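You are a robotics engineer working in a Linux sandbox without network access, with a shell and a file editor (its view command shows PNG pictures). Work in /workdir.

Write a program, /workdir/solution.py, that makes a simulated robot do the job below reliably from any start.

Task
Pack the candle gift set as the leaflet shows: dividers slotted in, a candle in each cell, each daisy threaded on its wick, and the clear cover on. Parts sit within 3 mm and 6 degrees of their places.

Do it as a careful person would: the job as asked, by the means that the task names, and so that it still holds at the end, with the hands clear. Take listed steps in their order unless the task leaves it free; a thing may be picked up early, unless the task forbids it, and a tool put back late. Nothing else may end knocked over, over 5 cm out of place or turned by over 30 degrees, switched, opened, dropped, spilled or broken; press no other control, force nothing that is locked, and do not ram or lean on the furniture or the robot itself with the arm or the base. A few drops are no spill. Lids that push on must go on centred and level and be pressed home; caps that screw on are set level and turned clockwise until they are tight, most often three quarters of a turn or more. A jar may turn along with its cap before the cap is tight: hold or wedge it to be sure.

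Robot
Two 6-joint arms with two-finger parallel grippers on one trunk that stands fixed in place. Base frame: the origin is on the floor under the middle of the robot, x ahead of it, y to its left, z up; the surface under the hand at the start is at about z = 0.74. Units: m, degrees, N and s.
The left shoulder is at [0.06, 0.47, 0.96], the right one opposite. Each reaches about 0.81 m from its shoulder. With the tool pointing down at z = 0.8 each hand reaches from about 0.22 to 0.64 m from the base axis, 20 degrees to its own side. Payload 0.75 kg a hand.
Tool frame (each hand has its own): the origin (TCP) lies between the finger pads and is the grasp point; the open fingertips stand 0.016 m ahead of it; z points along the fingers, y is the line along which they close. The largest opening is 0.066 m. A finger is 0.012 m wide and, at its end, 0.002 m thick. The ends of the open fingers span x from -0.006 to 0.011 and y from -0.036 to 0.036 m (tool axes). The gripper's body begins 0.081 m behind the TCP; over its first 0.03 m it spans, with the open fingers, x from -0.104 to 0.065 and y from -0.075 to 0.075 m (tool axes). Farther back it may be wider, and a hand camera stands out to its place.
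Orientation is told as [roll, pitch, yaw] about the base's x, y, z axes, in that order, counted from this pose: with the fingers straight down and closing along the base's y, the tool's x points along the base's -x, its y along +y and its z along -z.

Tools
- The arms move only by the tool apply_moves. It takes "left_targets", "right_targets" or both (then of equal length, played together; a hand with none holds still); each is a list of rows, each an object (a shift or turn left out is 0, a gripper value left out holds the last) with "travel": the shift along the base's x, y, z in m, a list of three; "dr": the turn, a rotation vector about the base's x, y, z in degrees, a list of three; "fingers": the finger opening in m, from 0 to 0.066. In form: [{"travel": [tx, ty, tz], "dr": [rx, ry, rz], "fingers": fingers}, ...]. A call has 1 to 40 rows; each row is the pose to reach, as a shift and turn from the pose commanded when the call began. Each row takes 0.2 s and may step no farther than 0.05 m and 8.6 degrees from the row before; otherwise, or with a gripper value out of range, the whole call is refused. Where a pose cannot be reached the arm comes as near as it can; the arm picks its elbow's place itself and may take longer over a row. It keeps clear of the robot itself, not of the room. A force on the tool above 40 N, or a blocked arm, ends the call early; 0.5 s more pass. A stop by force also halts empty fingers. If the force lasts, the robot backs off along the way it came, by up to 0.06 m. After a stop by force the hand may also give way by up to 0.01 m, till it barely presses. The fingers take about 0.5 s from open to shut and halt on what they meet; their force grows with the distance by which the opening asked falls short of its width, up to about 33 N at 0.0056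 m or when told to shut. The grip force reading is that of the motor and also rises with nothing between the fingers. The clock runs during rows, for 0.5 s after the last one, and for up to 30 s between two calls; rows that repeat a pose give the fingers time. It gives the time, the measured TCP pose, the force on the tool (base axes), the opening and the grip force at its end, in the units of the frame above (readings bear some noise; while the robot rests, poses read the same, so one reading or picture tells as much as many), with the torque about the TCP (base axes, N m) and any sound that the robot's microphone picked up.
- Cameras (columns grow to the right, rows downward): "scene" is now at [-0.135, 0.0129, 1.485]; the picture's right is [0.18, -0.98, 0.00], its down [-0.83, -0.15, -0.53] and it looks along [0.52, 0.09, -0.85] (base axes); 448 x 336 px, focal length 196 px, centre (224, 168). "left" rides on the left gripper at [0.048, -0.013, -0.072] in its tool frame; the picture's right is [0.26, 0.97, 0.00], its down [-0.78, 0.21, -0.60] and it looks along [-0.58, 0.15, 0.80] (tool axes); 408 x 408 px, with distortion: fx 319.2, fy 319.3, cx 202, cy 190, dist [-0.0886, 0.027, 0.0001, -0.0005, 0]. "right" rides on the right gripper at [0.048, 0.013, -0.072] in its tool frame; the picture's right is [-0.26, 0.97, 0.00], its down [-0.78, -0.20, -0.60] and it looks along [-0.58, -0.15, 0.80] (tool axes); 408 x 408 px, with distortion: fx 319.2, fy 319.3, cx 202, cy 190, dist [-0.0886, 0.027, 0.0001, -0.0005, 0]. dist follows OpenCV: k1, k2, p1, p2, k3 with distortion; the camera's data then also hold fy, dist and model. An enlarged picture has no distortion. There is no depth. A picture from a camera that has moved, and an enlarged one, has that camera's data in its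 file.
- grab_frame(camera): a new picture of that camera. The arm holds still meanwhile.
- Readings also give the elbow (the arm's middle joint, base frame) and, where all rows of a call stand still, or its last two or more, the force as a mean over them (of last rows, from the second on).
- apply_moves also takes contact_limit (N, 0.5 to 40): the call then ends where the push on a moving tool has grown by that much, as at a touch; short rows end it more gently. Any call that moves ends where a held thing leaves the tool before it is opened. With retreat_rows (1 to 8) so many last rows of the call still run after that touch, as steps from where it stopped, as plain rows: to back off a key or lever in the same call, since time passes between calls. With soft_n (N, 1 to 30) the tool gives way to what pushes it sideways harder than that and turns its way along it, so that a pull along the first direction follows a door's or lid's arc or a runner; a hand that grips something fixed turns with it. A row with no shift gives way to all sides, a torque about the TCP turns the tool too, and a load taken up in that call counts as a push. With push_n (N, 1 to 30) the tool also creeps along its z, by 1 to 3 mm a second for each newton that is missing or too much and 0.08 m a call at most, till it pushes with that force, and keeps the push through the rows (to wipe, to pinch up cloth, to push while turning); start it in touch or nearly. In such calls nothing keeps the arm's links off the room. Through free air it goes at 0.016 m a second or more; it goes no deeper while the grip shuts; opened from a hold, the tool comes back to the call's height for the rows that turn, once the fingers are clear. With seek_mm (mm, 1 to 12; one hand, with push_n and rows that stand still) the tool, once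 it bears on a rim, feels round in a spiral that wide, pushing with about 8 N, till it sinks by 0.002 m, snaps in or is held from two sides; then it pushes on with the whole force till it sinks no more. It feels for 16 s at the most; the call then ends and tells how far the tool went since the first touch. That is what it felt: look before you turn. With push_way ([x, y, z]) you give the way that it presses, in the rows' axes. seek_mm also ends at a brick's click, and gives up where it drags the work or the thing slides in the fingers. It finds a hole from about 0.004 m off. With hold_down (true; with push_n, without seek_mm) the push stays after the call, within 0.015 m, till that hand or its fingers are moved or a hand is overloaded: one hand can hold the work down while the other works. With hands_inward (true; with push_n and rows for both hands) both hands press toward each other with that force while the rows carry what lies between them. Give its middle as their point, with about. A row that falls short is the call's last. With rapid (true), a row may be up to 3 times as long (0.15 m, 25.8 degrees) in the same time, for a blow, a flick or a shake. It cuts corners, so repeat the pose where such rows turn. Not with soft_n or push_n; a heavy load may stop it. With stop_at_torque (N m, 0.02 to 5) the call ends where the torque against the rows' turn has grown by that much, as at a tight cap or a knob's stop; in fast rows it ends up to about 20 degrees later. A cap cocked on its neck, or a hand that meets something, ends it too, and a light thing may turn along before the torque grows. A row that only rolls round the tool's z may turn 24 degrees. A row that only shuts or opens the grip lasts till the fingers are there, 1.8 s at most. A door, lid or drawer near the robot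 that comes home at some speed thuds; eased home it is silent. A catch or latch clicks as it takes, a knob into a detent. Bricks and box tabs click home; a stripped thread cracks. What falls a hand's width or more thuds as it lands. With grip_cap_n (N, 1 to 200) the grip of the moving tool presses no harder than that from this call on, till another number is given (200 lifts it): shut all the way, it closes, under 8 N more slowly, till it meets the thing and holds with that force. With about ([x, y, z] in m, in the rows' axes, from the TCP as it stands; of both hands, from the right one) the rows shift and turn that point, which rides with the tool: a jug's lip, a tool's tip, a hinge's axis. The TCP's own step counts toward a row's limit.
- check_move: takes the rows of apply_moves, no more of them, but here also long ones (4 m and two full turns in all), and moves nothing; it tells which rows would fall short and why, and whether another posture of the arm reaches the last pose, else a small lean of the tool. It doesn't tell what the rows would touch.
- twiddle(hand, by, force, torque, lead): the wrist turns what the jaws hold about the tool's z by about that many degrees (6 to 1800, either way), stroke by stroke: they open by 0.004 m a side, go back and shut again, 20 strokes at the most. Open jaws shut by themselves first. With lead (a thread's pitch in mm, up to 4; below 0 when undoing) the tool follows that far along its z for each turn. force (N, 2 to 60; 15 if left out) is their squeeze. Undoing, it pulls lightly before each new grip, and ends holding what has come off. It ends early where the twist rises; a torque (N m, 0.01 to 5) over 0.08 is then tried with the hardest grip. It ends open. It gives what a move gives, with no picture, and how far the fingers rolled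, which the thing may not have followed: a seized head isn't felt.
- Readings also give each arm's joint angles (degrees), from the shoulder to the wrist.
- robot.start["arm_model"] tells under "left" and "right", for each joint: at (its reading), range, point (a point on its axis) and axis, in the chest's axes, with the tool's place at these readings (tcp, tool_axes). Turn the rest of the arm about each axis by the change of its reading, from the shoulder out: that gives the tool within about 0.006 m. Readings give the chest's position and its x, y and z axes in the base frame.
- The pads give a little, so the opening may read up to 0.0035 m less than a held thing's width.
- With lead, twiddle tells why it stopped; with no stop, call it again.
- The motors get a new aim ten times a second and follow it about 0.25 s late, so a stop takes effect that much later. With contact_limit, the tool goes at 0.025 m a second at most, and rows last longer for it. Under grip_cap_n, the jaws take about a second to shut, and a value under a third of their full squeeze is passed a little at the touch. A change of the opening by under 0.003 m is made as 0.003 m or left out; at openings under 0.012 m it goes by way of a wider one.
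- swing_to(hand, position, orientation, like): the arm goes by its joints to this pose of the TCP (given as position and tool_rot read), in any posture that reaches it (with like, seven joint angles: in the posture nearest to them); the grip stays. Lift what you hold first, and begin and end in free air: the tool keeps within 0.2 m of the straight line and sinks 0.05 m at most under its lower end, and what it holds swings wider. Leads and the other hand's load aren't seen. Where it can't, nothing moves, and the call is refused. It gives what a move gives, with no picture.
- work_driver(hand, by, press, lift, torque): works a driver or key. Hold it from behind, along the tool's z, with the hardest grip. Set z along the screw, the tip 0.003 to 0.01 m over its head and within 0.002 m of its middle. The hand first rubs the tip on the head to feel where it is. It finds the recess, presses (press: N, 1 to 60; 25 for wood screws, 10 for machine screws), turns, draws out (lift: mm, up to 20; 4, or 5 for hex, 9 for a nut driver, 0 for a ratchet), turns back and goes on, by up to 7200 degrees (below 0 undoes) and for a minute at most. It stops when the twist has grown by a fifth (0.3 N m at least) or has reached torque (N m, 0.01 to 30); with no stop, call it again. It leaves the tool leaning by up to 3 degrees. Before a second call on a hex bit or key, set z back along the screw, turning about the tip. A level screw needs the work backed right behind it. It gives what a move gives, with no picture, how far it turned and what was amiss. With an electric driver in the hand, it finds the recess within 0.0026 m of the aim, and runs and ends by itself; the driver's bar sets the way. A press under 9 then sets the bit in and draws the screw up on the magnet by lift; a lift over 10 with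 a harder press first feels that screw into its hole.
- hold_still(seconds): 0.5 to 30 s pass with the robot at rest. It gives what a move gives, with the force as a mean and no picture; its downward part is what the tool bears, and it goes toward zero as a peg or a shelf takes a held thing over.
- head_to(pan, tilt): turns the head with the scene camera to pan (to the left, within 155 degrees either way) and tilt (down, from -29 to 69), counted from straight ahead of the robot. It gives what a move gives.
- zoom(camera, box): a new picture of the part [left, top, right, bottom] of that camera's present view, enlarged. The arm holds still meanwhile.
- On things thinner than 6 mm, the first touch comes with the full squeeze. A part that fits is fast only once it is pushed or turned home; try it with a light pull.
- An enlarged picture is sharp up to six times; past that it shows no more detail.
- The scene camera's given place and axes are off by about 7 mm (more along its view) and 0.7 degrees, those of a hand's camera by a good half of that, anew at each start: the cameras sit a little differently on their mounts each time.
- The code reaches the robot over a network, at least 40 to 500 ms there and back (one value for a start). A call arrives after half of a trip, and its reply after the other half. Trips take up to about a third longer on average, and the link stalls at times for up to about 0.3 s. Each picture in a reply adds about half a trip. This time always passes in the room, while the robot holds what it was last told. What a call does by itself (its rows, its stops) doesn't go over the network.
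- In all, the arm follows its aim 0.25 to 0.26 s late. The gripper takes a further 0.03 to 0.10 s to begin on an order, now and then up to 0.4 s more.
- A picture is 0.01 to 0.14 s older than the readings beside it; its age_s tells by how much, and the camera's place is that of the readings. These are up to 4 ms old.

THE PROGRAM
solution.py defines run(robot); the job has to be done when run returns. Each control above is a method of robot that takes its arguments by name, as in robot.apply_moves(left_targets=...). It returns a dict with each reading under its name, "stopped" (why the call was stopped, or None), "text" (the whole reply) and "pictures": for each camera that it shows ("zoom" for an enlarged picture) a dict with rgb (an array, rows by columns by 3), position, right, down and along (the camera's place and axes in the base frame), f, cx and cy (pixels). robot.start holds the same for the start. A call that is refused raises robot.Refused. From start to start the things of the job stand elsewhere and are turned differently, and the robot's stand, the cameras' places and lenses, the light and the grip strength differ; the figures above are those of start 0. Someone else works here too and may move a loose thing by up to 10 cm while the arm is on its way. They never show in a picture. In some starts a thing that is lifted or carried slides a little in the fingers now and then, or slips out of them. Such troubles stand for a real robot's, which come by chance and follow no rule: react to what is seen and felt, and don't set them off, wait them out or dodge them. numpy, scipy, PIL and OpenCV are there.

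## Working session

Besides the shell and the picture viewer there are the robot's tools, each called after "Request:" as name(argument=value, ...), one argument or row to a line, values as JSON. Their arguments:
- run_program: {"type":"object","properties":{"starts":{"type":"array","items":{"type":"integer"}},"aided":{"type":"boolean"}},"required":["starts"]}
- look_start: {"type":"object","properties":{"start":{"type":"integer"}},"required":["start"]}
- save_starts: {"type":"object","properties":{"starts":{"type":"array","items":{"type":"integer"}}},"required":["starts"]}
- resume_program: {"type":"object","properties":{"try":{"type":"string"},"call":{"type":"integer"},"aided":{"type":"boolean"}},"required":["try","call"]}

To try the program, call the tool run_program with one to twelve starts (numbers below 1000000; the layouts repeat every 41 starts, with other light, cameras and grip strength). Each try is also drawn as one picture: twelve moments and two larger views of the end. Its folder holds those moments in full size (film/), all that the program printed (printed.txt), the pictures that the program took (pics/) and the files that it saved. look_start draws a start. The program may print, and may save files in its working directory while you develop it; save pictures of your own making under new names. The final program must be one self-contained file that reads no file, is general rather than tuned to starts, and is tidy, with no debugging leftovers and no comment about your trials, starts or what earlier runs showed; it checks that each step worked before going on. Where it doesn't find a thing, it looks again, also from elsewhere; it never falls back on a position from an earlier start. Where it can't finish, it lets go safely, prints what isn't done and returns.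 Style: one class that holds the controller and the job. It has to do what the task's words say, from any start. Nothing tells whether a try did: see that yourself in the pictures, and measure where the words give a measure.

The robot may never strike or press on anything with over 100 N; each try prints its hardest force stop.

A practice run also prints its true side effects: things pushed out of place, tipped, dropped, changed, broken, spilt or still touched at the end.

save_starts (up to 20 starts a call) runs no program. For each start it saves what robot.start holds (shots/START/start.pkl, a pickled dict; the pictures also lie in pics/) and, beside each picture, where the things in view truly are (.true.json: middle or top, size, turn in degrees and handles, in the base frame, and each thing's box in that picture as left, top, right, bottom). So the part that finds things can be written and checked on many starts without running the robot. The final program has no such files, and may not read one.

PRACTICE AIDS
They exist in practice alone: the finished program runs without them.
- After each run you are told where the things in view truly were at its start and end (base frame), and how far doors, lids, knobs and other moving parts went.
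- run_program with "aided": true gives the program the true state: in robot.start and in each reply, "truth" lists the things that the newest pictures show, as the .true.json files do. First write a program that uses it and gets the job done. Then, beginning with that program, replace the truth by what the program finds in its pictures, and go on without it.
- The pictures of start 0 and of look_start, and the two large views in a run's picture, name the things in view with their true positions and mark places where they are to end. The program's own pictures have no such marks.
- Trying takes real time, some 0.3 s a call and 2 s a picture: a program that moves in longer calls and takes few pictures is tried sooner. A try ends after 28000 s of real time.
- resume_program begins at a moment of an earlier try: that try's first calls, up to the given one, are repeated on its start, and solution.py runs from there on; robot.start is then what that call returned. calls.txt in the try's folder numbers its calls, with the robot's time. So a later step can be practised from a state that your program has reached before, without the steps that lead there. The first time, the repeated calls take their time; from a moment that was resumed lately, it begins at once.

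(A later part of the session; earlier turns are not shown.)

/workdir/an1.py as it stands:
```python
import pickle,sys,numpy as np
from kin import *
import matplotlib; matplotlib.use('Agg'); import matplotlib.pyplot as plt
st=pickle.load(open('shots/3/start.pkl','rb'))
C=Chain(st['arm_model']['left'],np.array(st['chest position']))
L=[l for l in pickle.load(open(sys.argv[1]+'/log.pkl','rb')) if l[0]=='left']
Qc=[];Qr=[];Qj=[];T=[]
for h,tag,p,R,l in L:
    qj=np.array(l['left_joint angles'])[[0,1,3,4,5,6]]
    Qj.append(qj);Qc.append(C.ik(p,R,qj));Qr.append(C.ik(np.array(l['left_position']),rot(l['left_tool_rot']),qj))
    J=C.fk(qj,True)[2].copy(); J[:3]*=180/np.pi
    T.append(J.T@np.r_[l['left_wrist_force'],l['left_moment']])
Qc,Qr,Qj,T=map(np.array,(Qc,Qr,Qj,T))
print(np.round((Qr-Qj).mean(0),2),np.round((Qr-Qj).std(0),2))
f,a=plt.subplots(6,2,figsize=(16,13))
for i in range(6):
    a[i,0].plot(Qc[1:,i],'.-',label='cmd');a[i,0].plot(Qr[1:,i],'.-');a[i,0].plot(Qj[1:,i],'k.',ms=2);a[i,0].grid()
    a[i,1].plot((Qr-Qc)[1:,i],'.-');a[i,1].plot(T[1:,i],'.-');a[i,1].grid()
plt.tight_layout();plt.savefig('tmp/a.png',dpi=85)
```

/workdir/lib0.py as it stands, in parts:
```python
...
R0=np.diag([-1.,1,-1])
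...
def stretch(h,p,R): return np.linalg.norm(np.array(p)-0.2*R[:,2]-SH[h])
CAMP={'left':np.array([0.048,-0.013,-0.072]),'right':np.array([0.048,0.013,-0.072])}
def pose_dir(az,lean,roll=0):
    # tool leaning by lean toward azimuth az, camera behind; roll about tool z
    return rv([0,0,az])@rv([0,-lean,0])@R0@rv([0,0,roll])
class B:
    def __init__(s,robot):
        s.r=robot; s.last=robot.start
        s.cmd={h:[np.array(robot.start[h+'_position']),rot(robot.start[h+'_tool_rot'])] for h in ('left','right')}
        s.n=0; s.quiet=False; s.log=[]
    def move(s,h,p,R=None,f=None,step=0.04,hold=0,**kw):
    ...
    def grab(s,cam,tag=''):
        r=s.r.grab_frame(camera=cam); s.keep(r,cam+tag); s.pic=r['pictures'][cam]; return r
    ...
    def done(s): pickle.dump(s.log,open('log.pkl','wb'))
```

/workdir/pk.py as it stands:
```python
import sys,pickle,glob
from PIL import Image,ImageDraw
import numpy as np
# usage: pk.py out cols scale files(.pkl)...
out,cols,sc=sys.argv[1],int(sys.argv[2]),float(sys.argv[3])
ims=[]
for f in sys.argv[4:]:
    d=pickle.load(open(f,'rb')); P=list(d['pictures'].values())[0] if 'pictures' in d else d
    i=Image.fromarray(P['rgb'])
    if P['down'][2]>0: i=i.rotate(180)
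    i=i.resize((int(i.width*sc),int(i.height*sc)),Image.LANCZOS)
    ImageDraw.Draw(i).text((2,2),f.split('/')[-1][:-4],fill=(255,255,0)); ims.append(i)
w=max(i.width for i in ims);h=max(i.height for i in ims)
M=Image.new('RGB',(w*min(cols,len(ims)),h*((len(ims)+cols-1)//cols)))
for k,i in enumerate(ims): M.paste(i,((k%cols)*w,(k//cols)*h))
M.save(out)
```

```bash
cd /workdir; cat > plot.py <<'E'
import numpy as np, cv2
COL=[(200,60,0),(0,0,220),(0,140,0),(0,0,0),(180,0,180),(0,150,200)]
def panel(series,w=700,h=190,title='',xs=None,line=True):
    im=np.full((h,w,3),255,np.uint8)
    allv=np.concatenate([np.asarray(s,float) for s in series]); lo,hi=np.nanmin(allv),np.nanmax(allv)
    if hi-lo<1e-9: hi=lo+1
    X=[np.arange(len(s)) if xs is None else np.asarray(xs[k] if isinstance(xs,list) else xs) for k,s in enumerate(series)]
    x0,x1=min(x.min() for x in X),max(x.max() for x in X)
    st=10**np.floor(np.log10((hi-lo)/2)); st*= 1 if (hi-lo)/st<8 else 2 if (hi-lo)/st<14 else 5
    Y=lambda v:int(h-8-(v-lo)/(hi-lo)*(h-22))
    for g in np.arange(np.ceil(lo/st)*st,hi,st):
        cv2.line(im,(45,Y(g)),(w,Y(g)),(215,215,215)); cv2.putText(im,f'{g:.4g}' if abs(g)>1e-9 else '0',(0,Y(g)+4),0,.38,(0,0,0))
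    for k,s in enumerate(series):
        pts=[(int(48+(x-x0)/(x1-x0+1e-12)*(w-55)),Y(v)) for x,v in zip(X[k],s) if np.isfinite(v)]
        if line: cv2.polylines(im,[np.array(pts)],False,COL[k%6],1,cv2.LINE_AA)
        for p in pts: cv2.circle(im,p,2,COL[k%6],-1)
    cv2.putText(im,f'{title}  x:{x0:.3g}..{x1:.3g}',(50,11),0,.42,(0,0,0)); cv2.rectangle(im,(0,0),(w-1,h-1),(120,120,120))
    return im
def save(rows,f='tmp/a.png'): cv2.imwrite(f,np.vstack([np.hstack(r) for r in rows]))
E
sed -i '/matplotlib/d; /^f,a=plt/,$d' an1.py; cat >> an1.py <<'E'
from plot import *
save([[panel([Qc[1:,i],Qr[1:,i]],title=f'q{i} cmd/read'),panel([(Qr-Qc)[1:,i],T[1:,i]],title='err, torque')] for i in range(6)])
E
python3 an1.py runs/007_start3
```

```text
[ 0.01 -0.03  0.06 -0.02 -0.03  0.02] [0.03 0.05 0.06 0.05 0.06 0.05]
```

View /workdir/tmp/a.png

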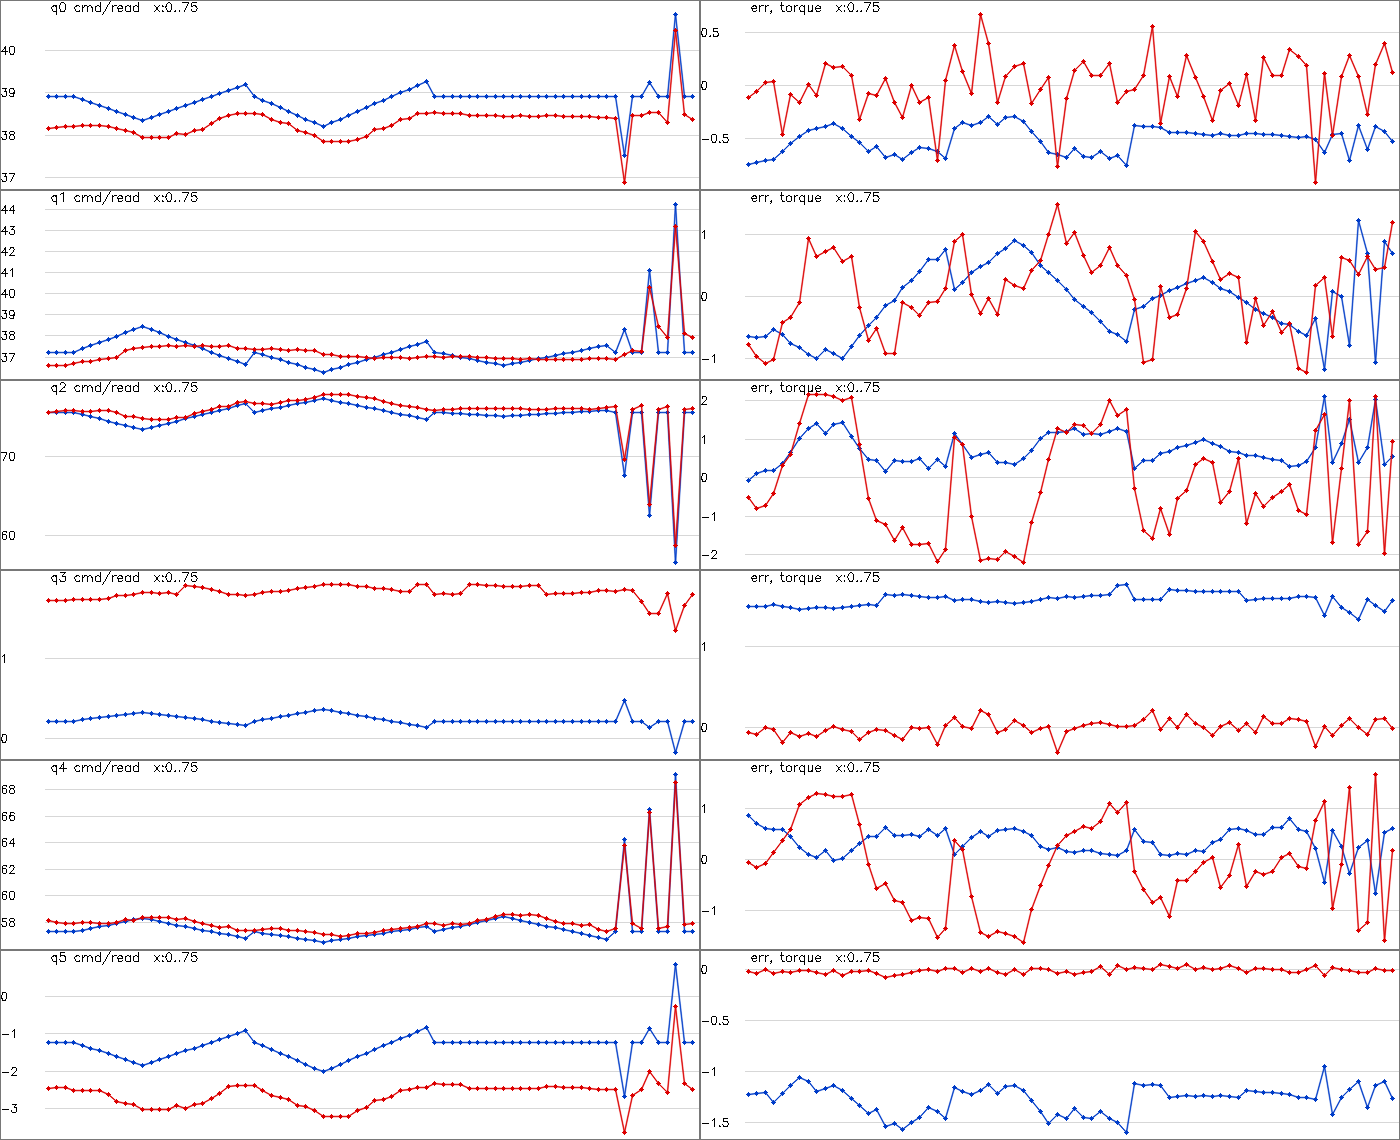

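```bash
cd /workdir; sed -i "s/rot(robot.start\[h+'_tool_rot'\])\] for h/R0.copy()] for h/" lib0.py; cat lib0.py > solution.py; cat >> solution.py <<'E'
def run(robot):
    b=B(robot); b.quiet=True
    pickle.dump(robot.start,open('start.pk','wb'))
    ty=[t for t in robot.start['truth'] if t['name']=='long divider'][0]['centre']; T=np.array([ty[0]+0.107,ty[1],0.76])
    b.move('right',[0.33,-0.42,1.05],[0,0,0])
    b.move('left',[0.36,0.35,1.0],[0,0,0])
    rng=np.random.default_rng(1)
    for h in ('left','right'):
        n=0
        while n<(26 if h=='left' else 8):
            az=rng.uniform(-70,10) if h=='left' else rng.uniform(10,70)
            roll=rng.choice([0,0,0,0,70,-70,-110]) if h=='left' else 0
            lean=rng.uniform(-15,25) if h=='left' else rng.uniform(0,30)
            tg=T+[rng.uniform(-.04,.02),rng.uniform(-.08,.08) if h=='left' else rng.uniform(-.12,-.02),0]; dist=rng.uniform(0.19,0.3)
            R=pose_dir(az,lean,roll); c=CAMP[h]; d=R@(-c/np.linalg.norm(c)); p=tg-d*(dist-np.linalg.norm(c))
            if stretch(h,p,R)>0.585 or p[2]<0.86: continue
            b.move(h,p,R,hold=2); b.grab(h); n+=1
        b.move(h,[0.36,0.4*(1 if h=='left' else -1),1.05],[0,0,0])
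    b.done()
E
```

```text
(no output)
```

Request:
run_program(
  starts=[3,10],
  aided=true,
)

```text
start 3: the program ran to its end; ended at 108 s after 72 calls; force stops 0; side effects: none; picture: runs/008_start3/film.png
truly, at the start (base frame, m): long divider middle [0.406, 0.13, 0.766], turned -90.0 degrees; short divider middle [0.365, 0.285, 0.766], turned -90.0 degrees; short divider middle [0.365, 0.13, 0.766], turned -90.0 degrees; short divider middle [0.365, -0.025, 0.766], turned -90.0 degrees; ivory tulip candle middle [0.53, -0.268, 0.783], turned 131.0 degrees; ivory tulip candle middle [0.32, -0.153, 0.783], turned 167.0 degrees; teal wax daisy middle [0.307, 0.098, 0.753], turned 118.0 degrees; ivory tulip candle middle [0.609, -0.317, 0.758], turned 4.0 degrees; pink wax daisy middle [0.423, 0.332, 0.753], turned 127.0 degrees; lilac tulip candle middle [0.486, -0.089, 0.783], turned -4.0 degrees; lilac tulip candle middle [0.555, -0.148, 0.783], turned 38.0 degrees; ivory tulip candle middle [0.428, -0.324, 0.759], turned 10.0 degrees; pink wax daisy middle [0.321, 0.325, 0.753], turned -136.0 degrees; ivory tulip candle middle [0.578, -0.07, 0.783], turned 145.0 degrees; teal wax daisy middle [0.33, 0.15, 0.753], turned 70.0 degrees; ivory tulip candle middle [0.411, -0.115, 0.783], turned -19.0 degrees
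truly, at the end (base frame, m): long divider middle [0.406, 0.13, 0.766], turned -90.0 degrees; short divider middle [0.365, 0.285, 0.766], turned -90.0 degrees; short divider middle [0.365, 0.13, 0.766], turned -90.0 degrees; short divider middle [0.365, -0.025, 0.766], turned -90.0 degrees; ivory tulip candle middle [0.53, -0.268, 0.783], turned 131.0 degrees; ivory tulip candle middle [0.32, -0.153, 0.783], turned 167.0 degrees; teal wax daisy middle [0.307, 0.098, 0.753], turned 118.0 degrees; ivory tulip candle middle [0.609, -0.317, 0.758], turned 4.0 degrees; pink wax daisy middle [0.423, 0.332, 0.753], turned 127.0 degrees; lilac tulip candle middle [0.486, -0.089, 0.783], turned -4.0 degrees; lilac tulip candle middle [0.555, -0.148, 0.783], turned 38.0 degrees; ivory tulip candle middle [0.428, -0.324, 0.759], turned 10.0 degrees; pink wax daisy middle [0.321, 0.325, 0.753], turned -136.0 degrees; ivory tulip candle middle [0.578, -0.07, 0.783], turned 145.0 degrees; teal wax daisy middle [0.33, 0.15, 0.753], turned 70.0 degrees; ivory tulip candle middle [0.411, -0.115, 0.783], turned -19.0 degrees

start 10: the program ran to its end; ended at 98 s after 72 calls; force stops 0; side effects: none; picture: runs/008_start10/film.png
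truly, at the start (base frame, m): long divider middle [0.406, 0.08, 0.766], turned -90.0 degrees; short divider middle [0.365, 0.235, 0.766], turned -90.0 degrees; short divider middle [0.365, 0.08, 0.766], turned -90.0 degrees; short divider middle [0.365, -0.075, 0.766], turned -90.0 degrees; ivory tulip candle middle [0.578, -0.12, 0.783], turned -90.0 degrees; orange wax daisy middle [0.295, 0.003, 0.753], turned -69.0 degrees; ivory tulip candle middle [0.578, -0.198, 0.783], turned -90.0 degrees; teal wax daisy middle [0.592, 0.266, 0.753], turned 136.0 degrees; ivory tulip candle middle [0.61, -0.291, 0.783], turned 19.0 degrees; lilac tulip candle middle [0.5, -0.12, 0.783], turned -90.0 degrees; lilac tulip candle middle [0.515, -0.23, 0.783], turned 152.0 degrees; ivory tulip candle middle [0.5, -0.318, 0.783], turned -91.0 degrees; pink wax daisy middle [0.313, 0.165, 0.753], turned -111.0 degrees; ivory tulip candle middle [0.422, -0.12, 0.783], turned -90.0 degrees; teal wax daisy middle [0.393, -0.18, 0.753], turned 35.0 degrees; ivory tulip candle middle [0.376, -0.282, 0.783], turned -41.0 degrees
truly, at the end (base frame, m): long divider middle [0.406, 0.08, 0.766], turned -90.0 degrees; short divider middle [0.365, 0.235, 0.766], turned -90.0 degrees; short divider middle [0.365, 0.08, 0.766], turned -90.0 degrees; short divider middle [0.365, -0.075, 0.766], turned -90.0 degrees; ivory tulip candle middle [0.578, -0.12, 0.783], turned -90.0 degrees; orange wax daisy middle [0.295, 0.003, 0.753], turned -69.0 degrees; ivory tulip candle middle [0.578, -0.198, 0.783], turned -90.0 degrees; teal wax daisy middle [0.592, 0.266, 0.753], turned 136.0 degrees; ivory tulip candle middle [0.61, -0.291, 0.783], turned 19.0 degrees; pink wax daisy middle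 [0.511, 0.296, 0.753], turned -94.0 degrees; lilac tulip candle middle [0.5, -0.12, 0.783], turned -90.0 degrees; lilac tulip candle middle [0.515, -0.23, 0.783], turned 152.0 degrees; ivory tulip candle middle [0.5, -0.318, 0.783], turned -91.0 degrees; pink wax daisy middle [0.313, 0.165, 0.753], turned -111.0 degrees; ivory tulip candle middle [0.422, -0.12, 0.783], turned -90.0 degrees; teal wax daisy middle [0.393, -0.18, 0.753], turned 35.0 degrees
```

```bash
cd /workdir; python3 pk.py tmp/a.png 7 0.55 runs/008_start3/0*.pkl
```

```text
(no output)
```

View /workdir/tmp/a.png

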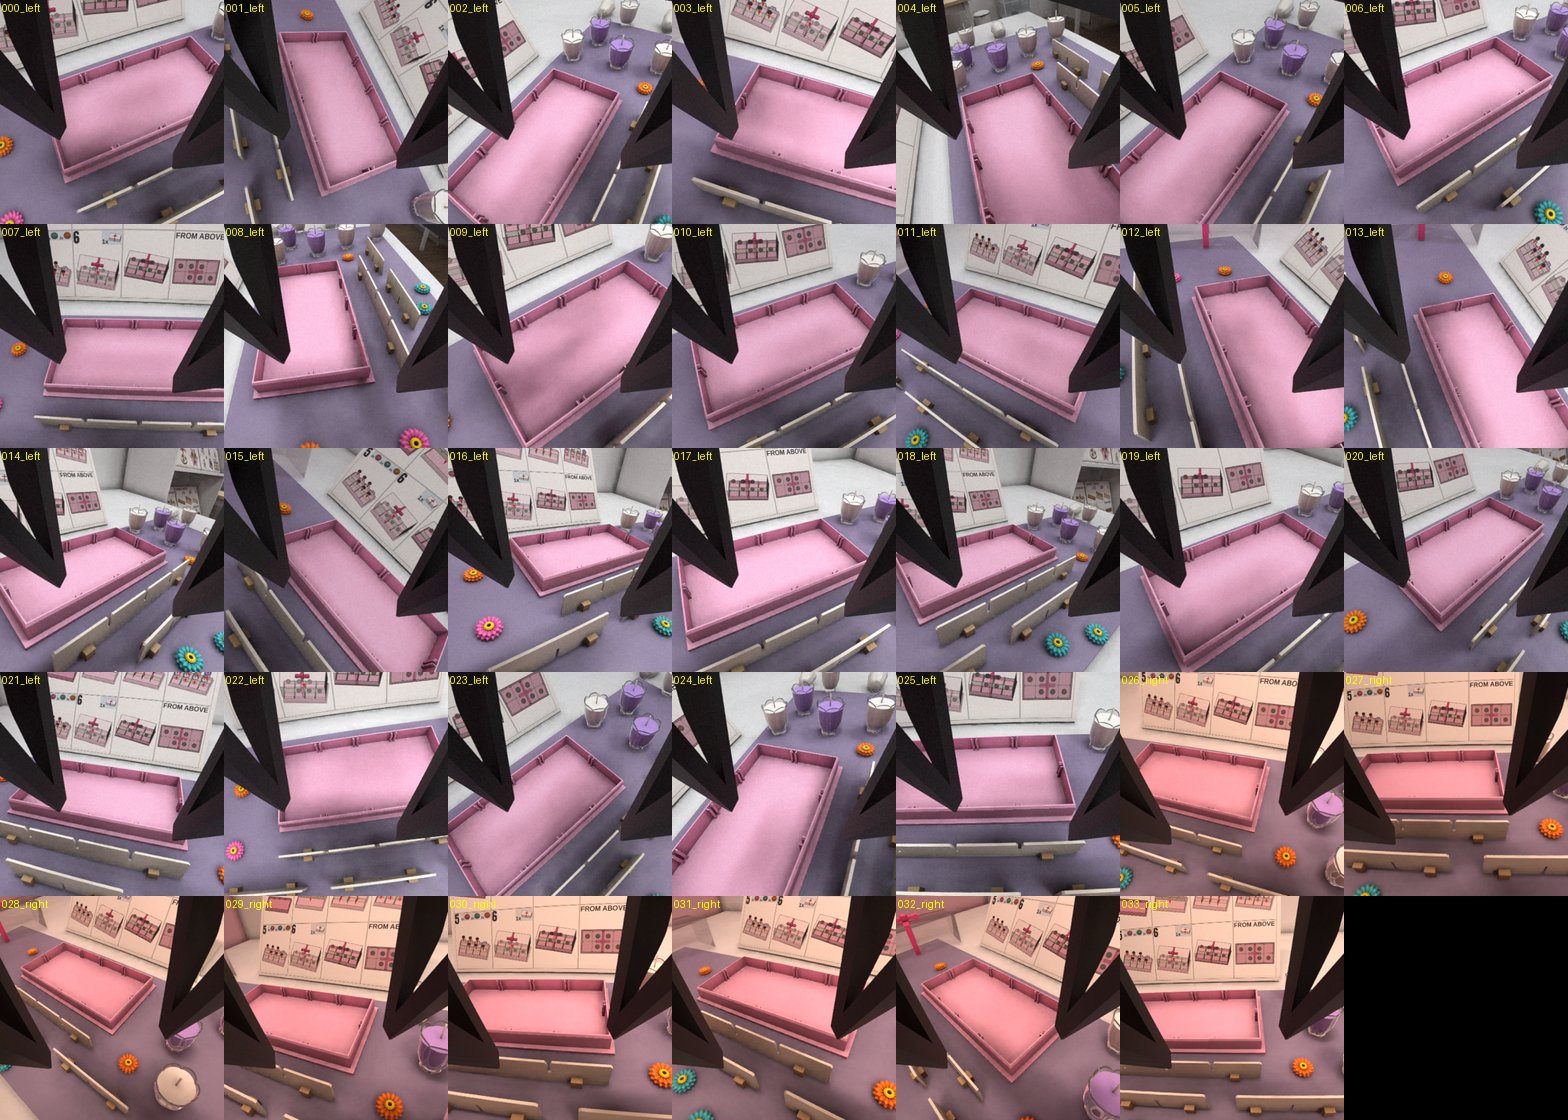

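```bash
cd /workdir; cat > vis.py <<'E'
import numpy as np, cv2
from scipy.spatial.transform import Rotation as Rot
def rv(v): return Rot.from_rotvec(v).as_matrix()
class View:
    def __init__(s,P):
        s.rgb=np.asarray(P['rgb']); s.h,s.w=s.rgb.shape[:2]
        U,_,V=np.linalg.svd(np.array([P['right'],P['down'],P['along']],float).T); s.R=U@V; s.t=np.array(P['position'],float)
        s.R0=s.R.copy(); s.t0=s.t.copy()
        s.f=np.array([P['f'],P.get('fy',P['f'])]); s.c=np.array([P['cx'],P['cy']])-0.5; s.dist=np.array(P.get('dist',[0]*5),float)
        s.log=np.log(cv2.GaussianBlur(s.rgb.astype(np.float32),(0,0),0.7)+8)
        s.dark=cv2.dilate((cv2.GaussianBlur(s.rgb,(0,0),1).max(2)<52).astype(np.uint8),np.ones((7,7),np.uint8))
    def pix(s,C):
        xy=C[...,:2]/np.maximum(C[...,2:],1e-3); x,y=xy[...,0],xy[...,1]; r2=np.minimum(x*x+y*y,1.5); k1,k2,p1,p2,k3=s.dist
        g=1+r2*(k1+r2*(k2+r2*k3))
        return np.stack([x*g+2*p1*x*y+p2*(r2+2*x*x),y*g+p1*(r2+2*y*y)+2*p2*x*y],-1)*s.f+s.c
    def project(s,P): return s.pix((np.asarray(P)-s.t)@s.R)
    def rays(s,uv):
        uv=np.asarray(uv,float); sh=uv.shape[:-1]
        xy=cv2.undistortPoints(uv.reshape(-1,1,2),np.array([[s.f[0],0,s.c[0]],[0,s.f[1],s.c[1]],[0,0,1]]),s.dist).reshape(-1,2)
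        d=np.c_[xy,np.ones(len(xy))]@s.R.T
        return (d/np.linalg.norm(d,axis=1)[:,None]).reshape(sh+(3,))
    def sample(s,im,uv):
        uv=np.asarray(uv,np.float32); u=uv.reshape(-1,uv.shape[-2],2) if uv.ndim>2 else uv[None]
        r=cv2.remap(im,u[...,0],u[...,1],cv2.INTER_LINEAR,borderMode=cv2.BORDER_REPLICATE)
        return r.reshape(uv.shape[:-1]+im.shape[2:])
def cast(o,d,boxes):
    lo=np.array([b[0] for b in boxes]);hi=np.array([b[1] for b in boxes])
    inv=1/np.where(abs(d)<1e-9,1e-9,d)
    a=(lo-o)[None]*inv[:,None];b=(hi-o)[None]*inv[:,None]
    n=np.minimum(a,b);t0=n.max(2);t1=np.maximum(a,b).min(2)
    t=np.where((t0<t1)&(t0>0),t0,9.);k=t.argmin(1);i=np.arange(len(d))
    return t[i,k],k,n[i,k].argmax(1)
G0=dict(Lo=.252,Wo=.128,tw=.002,H=.027,tf=.003,zf=.003,Lf=.265,Wf=.141,gap=.0036,rw=.003,rd=.004,rh=.022,pitch=.062)
def tray(g):
    B=[]
    def box(x0,x1,y0,y1,z0,z1,m): B.append((np.array([min(x0,x1),min(y0,y1),z0]),np.array([max(x0,x1),max(y0,y1),z1]),m))
    X,Y,tw=g['Wo']/2,g['Lo']/2,g['tw']
    box(-g['Wf']/2,g['Wf']/2,-g['Lf']/2,g['Lf']/2,0,g['tf'],'tray')
    for s in (1,-1):
        box(s*X,s*(X-tw),-Y,Y,g['tf'],g['H'],'tray'); box(-X,X,s*Y,s*(Y-tw),g['tf'],g['H'],'tray')
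        for t in (1,-1):
            a,b=t*g['gap']/2,t*(g['gap']/2+g['rw'])
            box(a,b,s*(Y-tw),s*(Y-tw-g['rd']),g['tf'],g['rh'],'tray')
            for k in (-1,0,1): box(s*(X-tw),s*(X-tw-g['rd']),k*g['pitch']+a,k*g['pitch']+b,g['tf'],g['rh'],'tray')
    box(-.22,.10,-.4,.4,-.009,0,'board')
    box(-.5,.5,-1,1,-.03,-.009,'table')
    return B
def edge_points(boxes,step=.004):
    P=[];D=[];I=[]
    for n,(lo,hi,m) in enumerate(boxes):
        if m=='table':continue
        for ax in range(3):
            L=hi[ax]-lo[ax]
            if L<.008: continue
            k=max(1,int(round(L/(step*(4 if m=='board' else 1)),3))); fr=(np.arange(k)+.5)/k
            o=[a for a in range(3) if a!=ax]
            for i in (0,1):
                for j in (0,1):
                    F=np.zeros((k,3));F[:,ax]=fr;F[:,o[0]]=i;F[:,o[1]]=j
                    P.append(F);D.append(np.tile(np.eye(3)[ax],(k,1)));I.append(np.full(k,n))
    return np.vstack(P),np.vstack(D),np.concatenate(I)
def pts(boxes,F,I):
    lo=np.array([b[0] for b in boxes]);hi=np.array([b[1] for b in boxes]); return lo[I]+F*(hi-lo)[I]
COL={('tray',1):(215,150,185),('tray',0):(150,80,110),('board',1):(125,115,150),('board',0):(100,70,45),('table',1):(190,192,195),('table',0):(100,100,100),('card',1):(205,205,200),('card',0):(140,130,120)}
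def measure(v,boxes,T,P,D,rng):
    uv=v.project(P+T); ok=(uv[:,0]>3)&(uv[:,1]>3)&(uv[:,0]<v.w-4)&(uv[:,1]<v.h-4)&((P+T-v.t)@v.R[:,2]>.02)
    idx=np.flatnonzero(ok);P=P[idx];uv=uv[idx]
    tg=v.project(P+T+D[idx]*1e-3)-uv; n=np.c_[-tg[:,1],tg[:,0]]/np.linalg.norm(tg,axis=1)[:,None]
    o=v.t-T;d=P-o;r=np.linalg.norm(d,axis=1)
    col=np.log(np.array([[COL[(b[2],0)],COL[(b[2],1)]] for b in boxes])+8.)
    ta,ka,aa=cast(o,v.rays(uv+.3*n),boxes);tb,kb,ab=cast(o,v.rays(uv-.3*n),boxes)
    e=col[ka,(aa==2)*1]-col[kb,(ab==2)*1];m=np.linalg.norm(e,axis=1)
    ok=(abs(np.minimum(ta,tb)-r)<.002)&(m>.1)&(np.maximum(ta,tb)<8)&(v.sample(v.dark,uv)==0)
    idx,uv,n,e=idx[ok],uv[ok],n[ok],e[ok]/m[ok,None]
    s=np.arange(-rng-1,rng+1.01,.5);q=uv[:,None]+s[None,:,None]*n[:,None];tt=np.c_[n[:,1],-n[:,0]][:,None]
    pr=sum(v.sample(v.log,q+k*tt) for k in(-1.5,0,1.5))/3
    g=np.einsum('nkc,nc->nk',pr[:,2:]-pr[:,:-2],e)*(v.sample(v.dark,q)[:,1:-1]==0);s=s[1:-1]
    pk=(g[:,1:-1]>=g[:,:-2])&(g[:,1:-1]>g[:,2:])&(g[:,1:-1]>.025)
    sc=np.where(pk,np.sqrt(np.maximum(g[:,1:-1],0))*np.exp(-.5*(s[1:-1]/(rng*.7))**2),0);k=sc.argmax(1)+1;i=np.arange(len(k))
    a,b,c=g[i,k-1],g[i,k],g[i,k+1];off=s[k]+.25*(a-c)/np.minimum(a-2*b+c,-1e-9);ok=sc.max(1)>0
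    return idx[ok],(uv+off[:,None]*n)[ok],n[ok],len(idx)
def register(v,boxes,T,rngs=(30,20,12,8,5,3,2,2)):
    F,D,I=edge_points(boxes);P=pts(boxes,F,I)
    for rng in rngs:
        idx,m,n,tot=measure(v,boxes,T,P,D,rng)
        for it in range(4):
            Q=P[idx]+T;r=((v.project(Q)-m)*n).sum(1);J=[]
            for k in range(6):
                e=np.zeros(3);e[k%3]=1e-5
                Q2=Q+e if k<3 else Q+np.cross(e,Q-T)
                J.append((((v.project(Q2)-m)*n).sum(1)-r)/1e-5)
            J=np.array(J).T;sg=max(rng/5,.3);w=1/(1+(r/sg)**2)/sg**2
            x=-np.linalg.solve(J.T@(J*w[:,None])+np.diag([1/.003**2]*3+[1/.01**2]*3),J.T@(w*r))
            Rr=rv(x[3:]).T;v.t=Rr@(v.t-T-x[:3])+T;v.R=Rr@v.R
    return idx,m,n,r,tot
def draw(v,boxes,T,res,sc=2):
    im=cv2.resize(v.rgb,None,fx=sc,fy=sc,interpolation=cv2.INTER_CUBIC).copy();idx,m,n,r,tot=res
    for a,b,c in zip(m,n,r):
        p=(a+b*c+.5)*sc-.5; cv2.circle(im,(int(p[0]*16),int(p[1]*16)),16,(0,255,0) if abs(c)<.6 else (255,0,0),-1,cv2.LINE_AA,4)
    return im[::-1,::-1] if v.R[2,1]>0 else im
E
cat > an2.py <<'E'
import pickle,glob,sys
from vis import *
from PIL import Image
from scipy.optimize import least_squares
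V=[]
for run,T in (('runs/008_start3',[.513,.13,.749]),('runs/008_start10',[.513,.08,.749])):
    for f in sorted(glob.glob(run+'/0*.pkl')):
        d=pickle.load(open(f,'rb')); v=View(list(d['pictures'].values())[0]); v.T=np.array(T); v.name=f; v.d=d; V.append(v)
g=dict(G0); boxes=tray(g); ims=[]
for v in V:
    v.res=register(v,boxes,v.T); r=v.res[3]
    print(v.name[9:],len(r),v.res[4],'inl %.2f'%np.mean(abs(r)<.6),np.round((v.t-v.t0)*1e3,1),np.round(Rot.from_matrix(v.R@v.R0.T).as_rotvec(degrees=True),2)) if V.index(v)%4==0 else 0
Image.fromarray(np.vstack([np.hstack([draw(v,boxes,v.T,v.res,2) for v in V[k:k+12:6]]) for k in (0,26)])).save('tmp/a.png')
pickle.dump(V,open('tmp/V.pk','wb'))
E
time python3 an2.py
```

```text
start3/000_left.pkl 428 466 inl 0.56 [11.6 -0.2 15.3] [2.45 3.91 0.54]
start3/004_left.pkl 380 408 inl 0.51 [6.1 0.1 3.3] [ 2.1   2.42 -0.31]
start3/008_left.pkl 468 497 inl 0.64 [6.8 1.5 3.4] [ 1.81  2.26 -0.35]
start3/012_left.pkl 431 447 inl 0.59 [-2.1 -0.9 -0.1] [ 2.1  -0.32  0.44]
start3/016_left.pkl 472 637 inl 0.61 [ 6.8  3.6 -0.8] [ 0.51  1.87 -1.09]
start3/020_left.pkl 635 653 inl 0.56 [0.9 4.2 0.8] [ 1.34  0.93 -0.33]
start3/024_left.pkl 384 406 inl 0.52 [5.4 3.8 5.4] [1.79 1.53 0.1 ]
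start3/028_right.pkl 698 753 inl 0.57 [ 0.9 -5.5  3.4] [1.52 0.9  0.74]
start3/032_right.pkl 655 669 inl 0.59 [ 2.3 -5.7  1.9] [1.7  0.59 1.  ]
start10/002_left.pkl 461 504 inl 0.55 [-0.6  3.7 10.5] [-1.37  1.27  0.68]
start10/006_left.pkl 492 584 inl 0.54 [-13.1  -1.7   5.4] [-0.9  -1.26  1.29]
start10/010_left.pkl 527 576 inl 0.44 [-10.    0.4   6.9] [-1.59 -0.26  1.  ]
start10/014_left.pkl 535 584 inl 0.61 [-13.9   5.    3.7] [-1.27 -1.43  1.52]
start10/018_left.pkl 624 690 inl 0.55 [-11.5   4.6   2.1] [-1.47 -1.76  1.08]
start10/022_left.pkl 383 453 inl 0.62 [-4.5  5.6 28.1] [-2.74  3.98 -0.03]
start10/026_right.pkl 361 449 inl 0.53 [ 4.5  9.2 27.1] [ 0.28  5.98 -4.69]
start10/030_right.pkl 351 359 inl 0.60 [-1.2  3.7 10.4] [ 1.44  2.38 -4.03]
real	0m9.570s
user	0m8.761s
sys	0m0.726s
```

View /workdir/tmp/a.png

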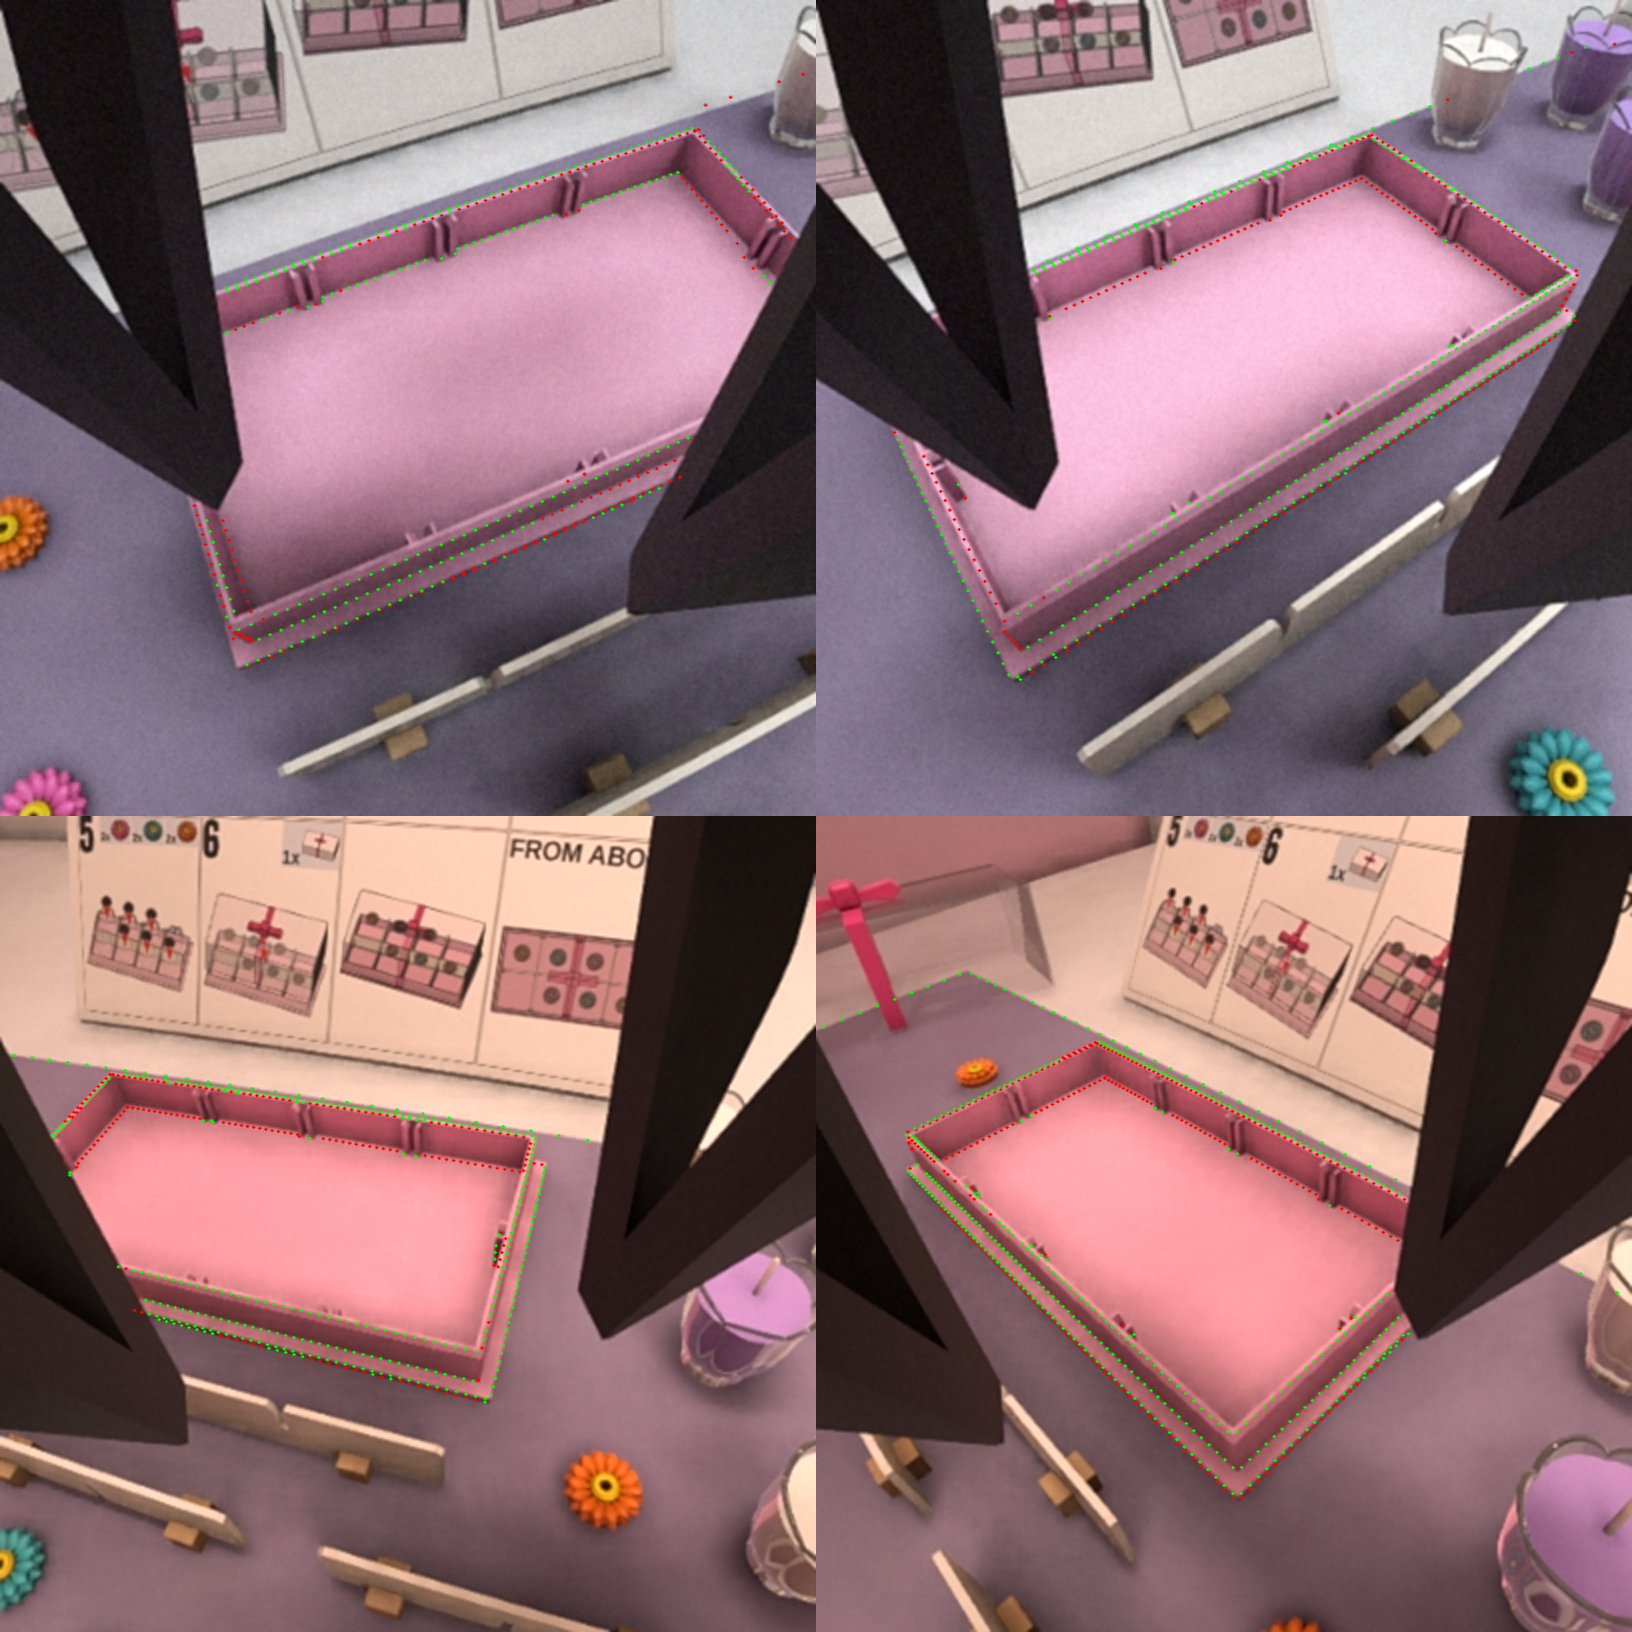

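```bash
cd /workdir; python3 - <<'E'
import re
s=open('vis.py').read()
s=s.replace("s.log=np.log(cv2.GaussianBlur(s.rgb.astype(np.float32),(0,0),0.7)+8)","s.log=cv2.GaussianBlur(s.rgb.astype(np.float32),(0,0),0.5)")
s=s.replace("pr=sum(v.sample(v.log,q+k*tt) for k in(-1.5,0,1.5))/3","pr=sum(v.sample(v.log,q+k*tt) for k in(-1.5,0,1.5))/3;pr/=pr.mean(1,keepdims=True)+8")
s=s.replace("pitch=.062)","pitch=.062,bx0=-.22,bx1=.10,by=.4,xl=-.107,xs=-.148,ys=.155,dt=.003,dh=.034,sw=.012,sd=.006,sh=.012,sl=.09,ss=.038,Ll=.246,Ls=.122)")
s=s.replace("    box(-.22,.10,-.4,.4,-.009,0,'board')","""    box(-X+tw,X-tw,-Y+tw,Y-tw,0,g['zf'],'tray')
    for x,y,L,o in [(g['xl'],0,g['Ll'],g['sl'])]+[(g['xs'],k*g['ys'],g['Ls'],g['ss']) for k in (-1,0,1)]:
        box(x-g['dt']/2,x+g['dt']/2,y-L/2,y+L/2,0,g['dh'],'card')
        for s in (1,-1):
            for t in (1,-1): box(x+s*.0018,x+s*(.0018+g['sd']),y+t*o-g['sw']/2,y+t*o+g['sw']/2,0,g['sh'],'wood')
    box(g['bx0'],g['bx1'],-g['by'],g['by'],-.009,0,'board')""")
s=s.replace("-Y,Y,g['tf'],g['H']","-Y,Y,g['tf'],g['H']").replace("('card',1)","('wood',1):(160,130,90),('wood',0):(105,80,50),('card',1)")
s=s.replace("        if m=='table':continue\n","        if m=='table':continue\n")
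open('vis.py','w').write(s)
E
cat > an3.py <<'E'
import pickle,glob,sys
from vis import *
from PIL import Image
V=pickle.load(open('tmp/V.pk','rb'))
for v in V: v.log=cv2.GaussianBlur(v.rgb.astype(np.float32),(0,0),0.5)
g=dict(G0); g['zf']=.00301
keys=['Lo','Wo','tw','H','tf','Lf','Wf','rd','rh','bx0','bx1','by','xl','xs','dt','dh','sw','sd','sh','sl','ss','Ls']
for it,rng in enumerate([6,5,4,3,3,2,2,2]):
    g['zf']=g['tf']-1e-5
    boxes=tray(g);F,D,I=edge_points(boxes);P=pts(boxes,F,I)
    dP=[]
    for k in keys:
        g2=dict(g);g2[k]+=1e-5;g2['zf']=g2['tf']-1e-5;dP.append(pts(tray(g2),F,I)-P)
    A=np.eye(len(keys))/.005**2;b=np.zeros(len(keys));inl=[]
    for v in V:
        v.res=idx,m,n,r,tot=register(v,boxes,v.T,(rng,));Q=P[idx]+v.T;f=lambda Q:((v.project(Q)-m)*n).sum(1);r=f(Q);J=[]
        for k in range(6):
            e=np.zeros(3);e[k%3]=1e-5;J.append((f(Q+e if k<3 else Q+np.cross(e,Q-v.T))-r)/1e-5)
        J=np.array(J).T;K=np.array([(f(Q+d[idx])-r)/1e-5 for d in dP]).T;sg=max(rng/4,.4);w=np.sqrt(1/(1+(r/sg)**2))
        J*=w[:,None];K*=w[:,None];K-=J@np.linalg.lstsq(J,K,rcond=None)[0];A+=K.T@K;b+=K.T@(r*w);inl.append(np.mean(abs(r)<.6))
    x=-np.linalg.solve(A,b)*1.3
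    for k,d in zip(keys,x):g[k]+=d
    print(it,'%.2f'%np.mean(inl),{k:round(float(g[k])*1e3,2) for k in keys}) if it in(0,5,7) else 0
for v in V: v.res=register(v,boxes,v.T,(2,2))
Image.fromarray(np.hstack([draw(v,boxes,v.T,v.res,2) for v in (V[2],V[50])])).save('tmp/a.png')
pickle.dump((V,g),open('tmp/V2.pk','wb'))
E
time python3 an3.py
```

```text
0 0.49 {'Lo': 252.07, 'Wo': 128.59, 'tw': 2.57, 'H': 27.13, 'tf': 5.54, 'Lf': 265.17, 'Wf': 141.11, 'rd': 3.77, 'rh': 36.68, 'bx0': -219.24, 'bx1': 99.69, 'by': 398.94, 'xl': -106.93, 'xs': -148.16, 'dt': 2.75, 'dh': 33.56, 'sw': 12.69, 'sd': 6.25, 'sh': 12.26, 'sl': 90.05, 'ss': 38.72, 'Ls': 121.38}
5 0.81 {'Lo': 252.94, 'Wo': 129.05, 'tw': 2.85, 'H': 26.12, 'tf': 4.69, 'Lf': 264.99, 'Wf': 141.28, 'rd': 3.99, 'rh': 42.25, 'bx0': -218.88, 'bx1': 98.99, 'by': 397.65, 'xl': -107.03, 'xs': -148.1, 'dt': 2.76, 'dh': 33.65, 'sw': 12.34, 'sd': 6.31, 'sh': 12.53, 'sl': 90.24, 'ss': 39.83, 'Ls': 121.59}
7 0.81 {'Lo': 253.06, 'Wo': 129.1, 'tw': 2.87, 'H': 26.07, 'tf': 4.65, 'Lf': 265.03, 'Wf': 141.33, 'rd': 4.05, 'rh': 41.51, 'bx0': -218.74, 'bx1': 98.96, 'by': 397.59, 'xl': -107.07, 'xs': -148.15, 'dt': 2.76, 'dh': 33.64, 'sw': 12.21, 'sd': 6.3, 'sh': 12.53, 'sl': 90.23, 'ss': 39.9, 'Ls': 121.61}
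real	0m29.134s
user	0m47.402s
sys	0m4.375s
```

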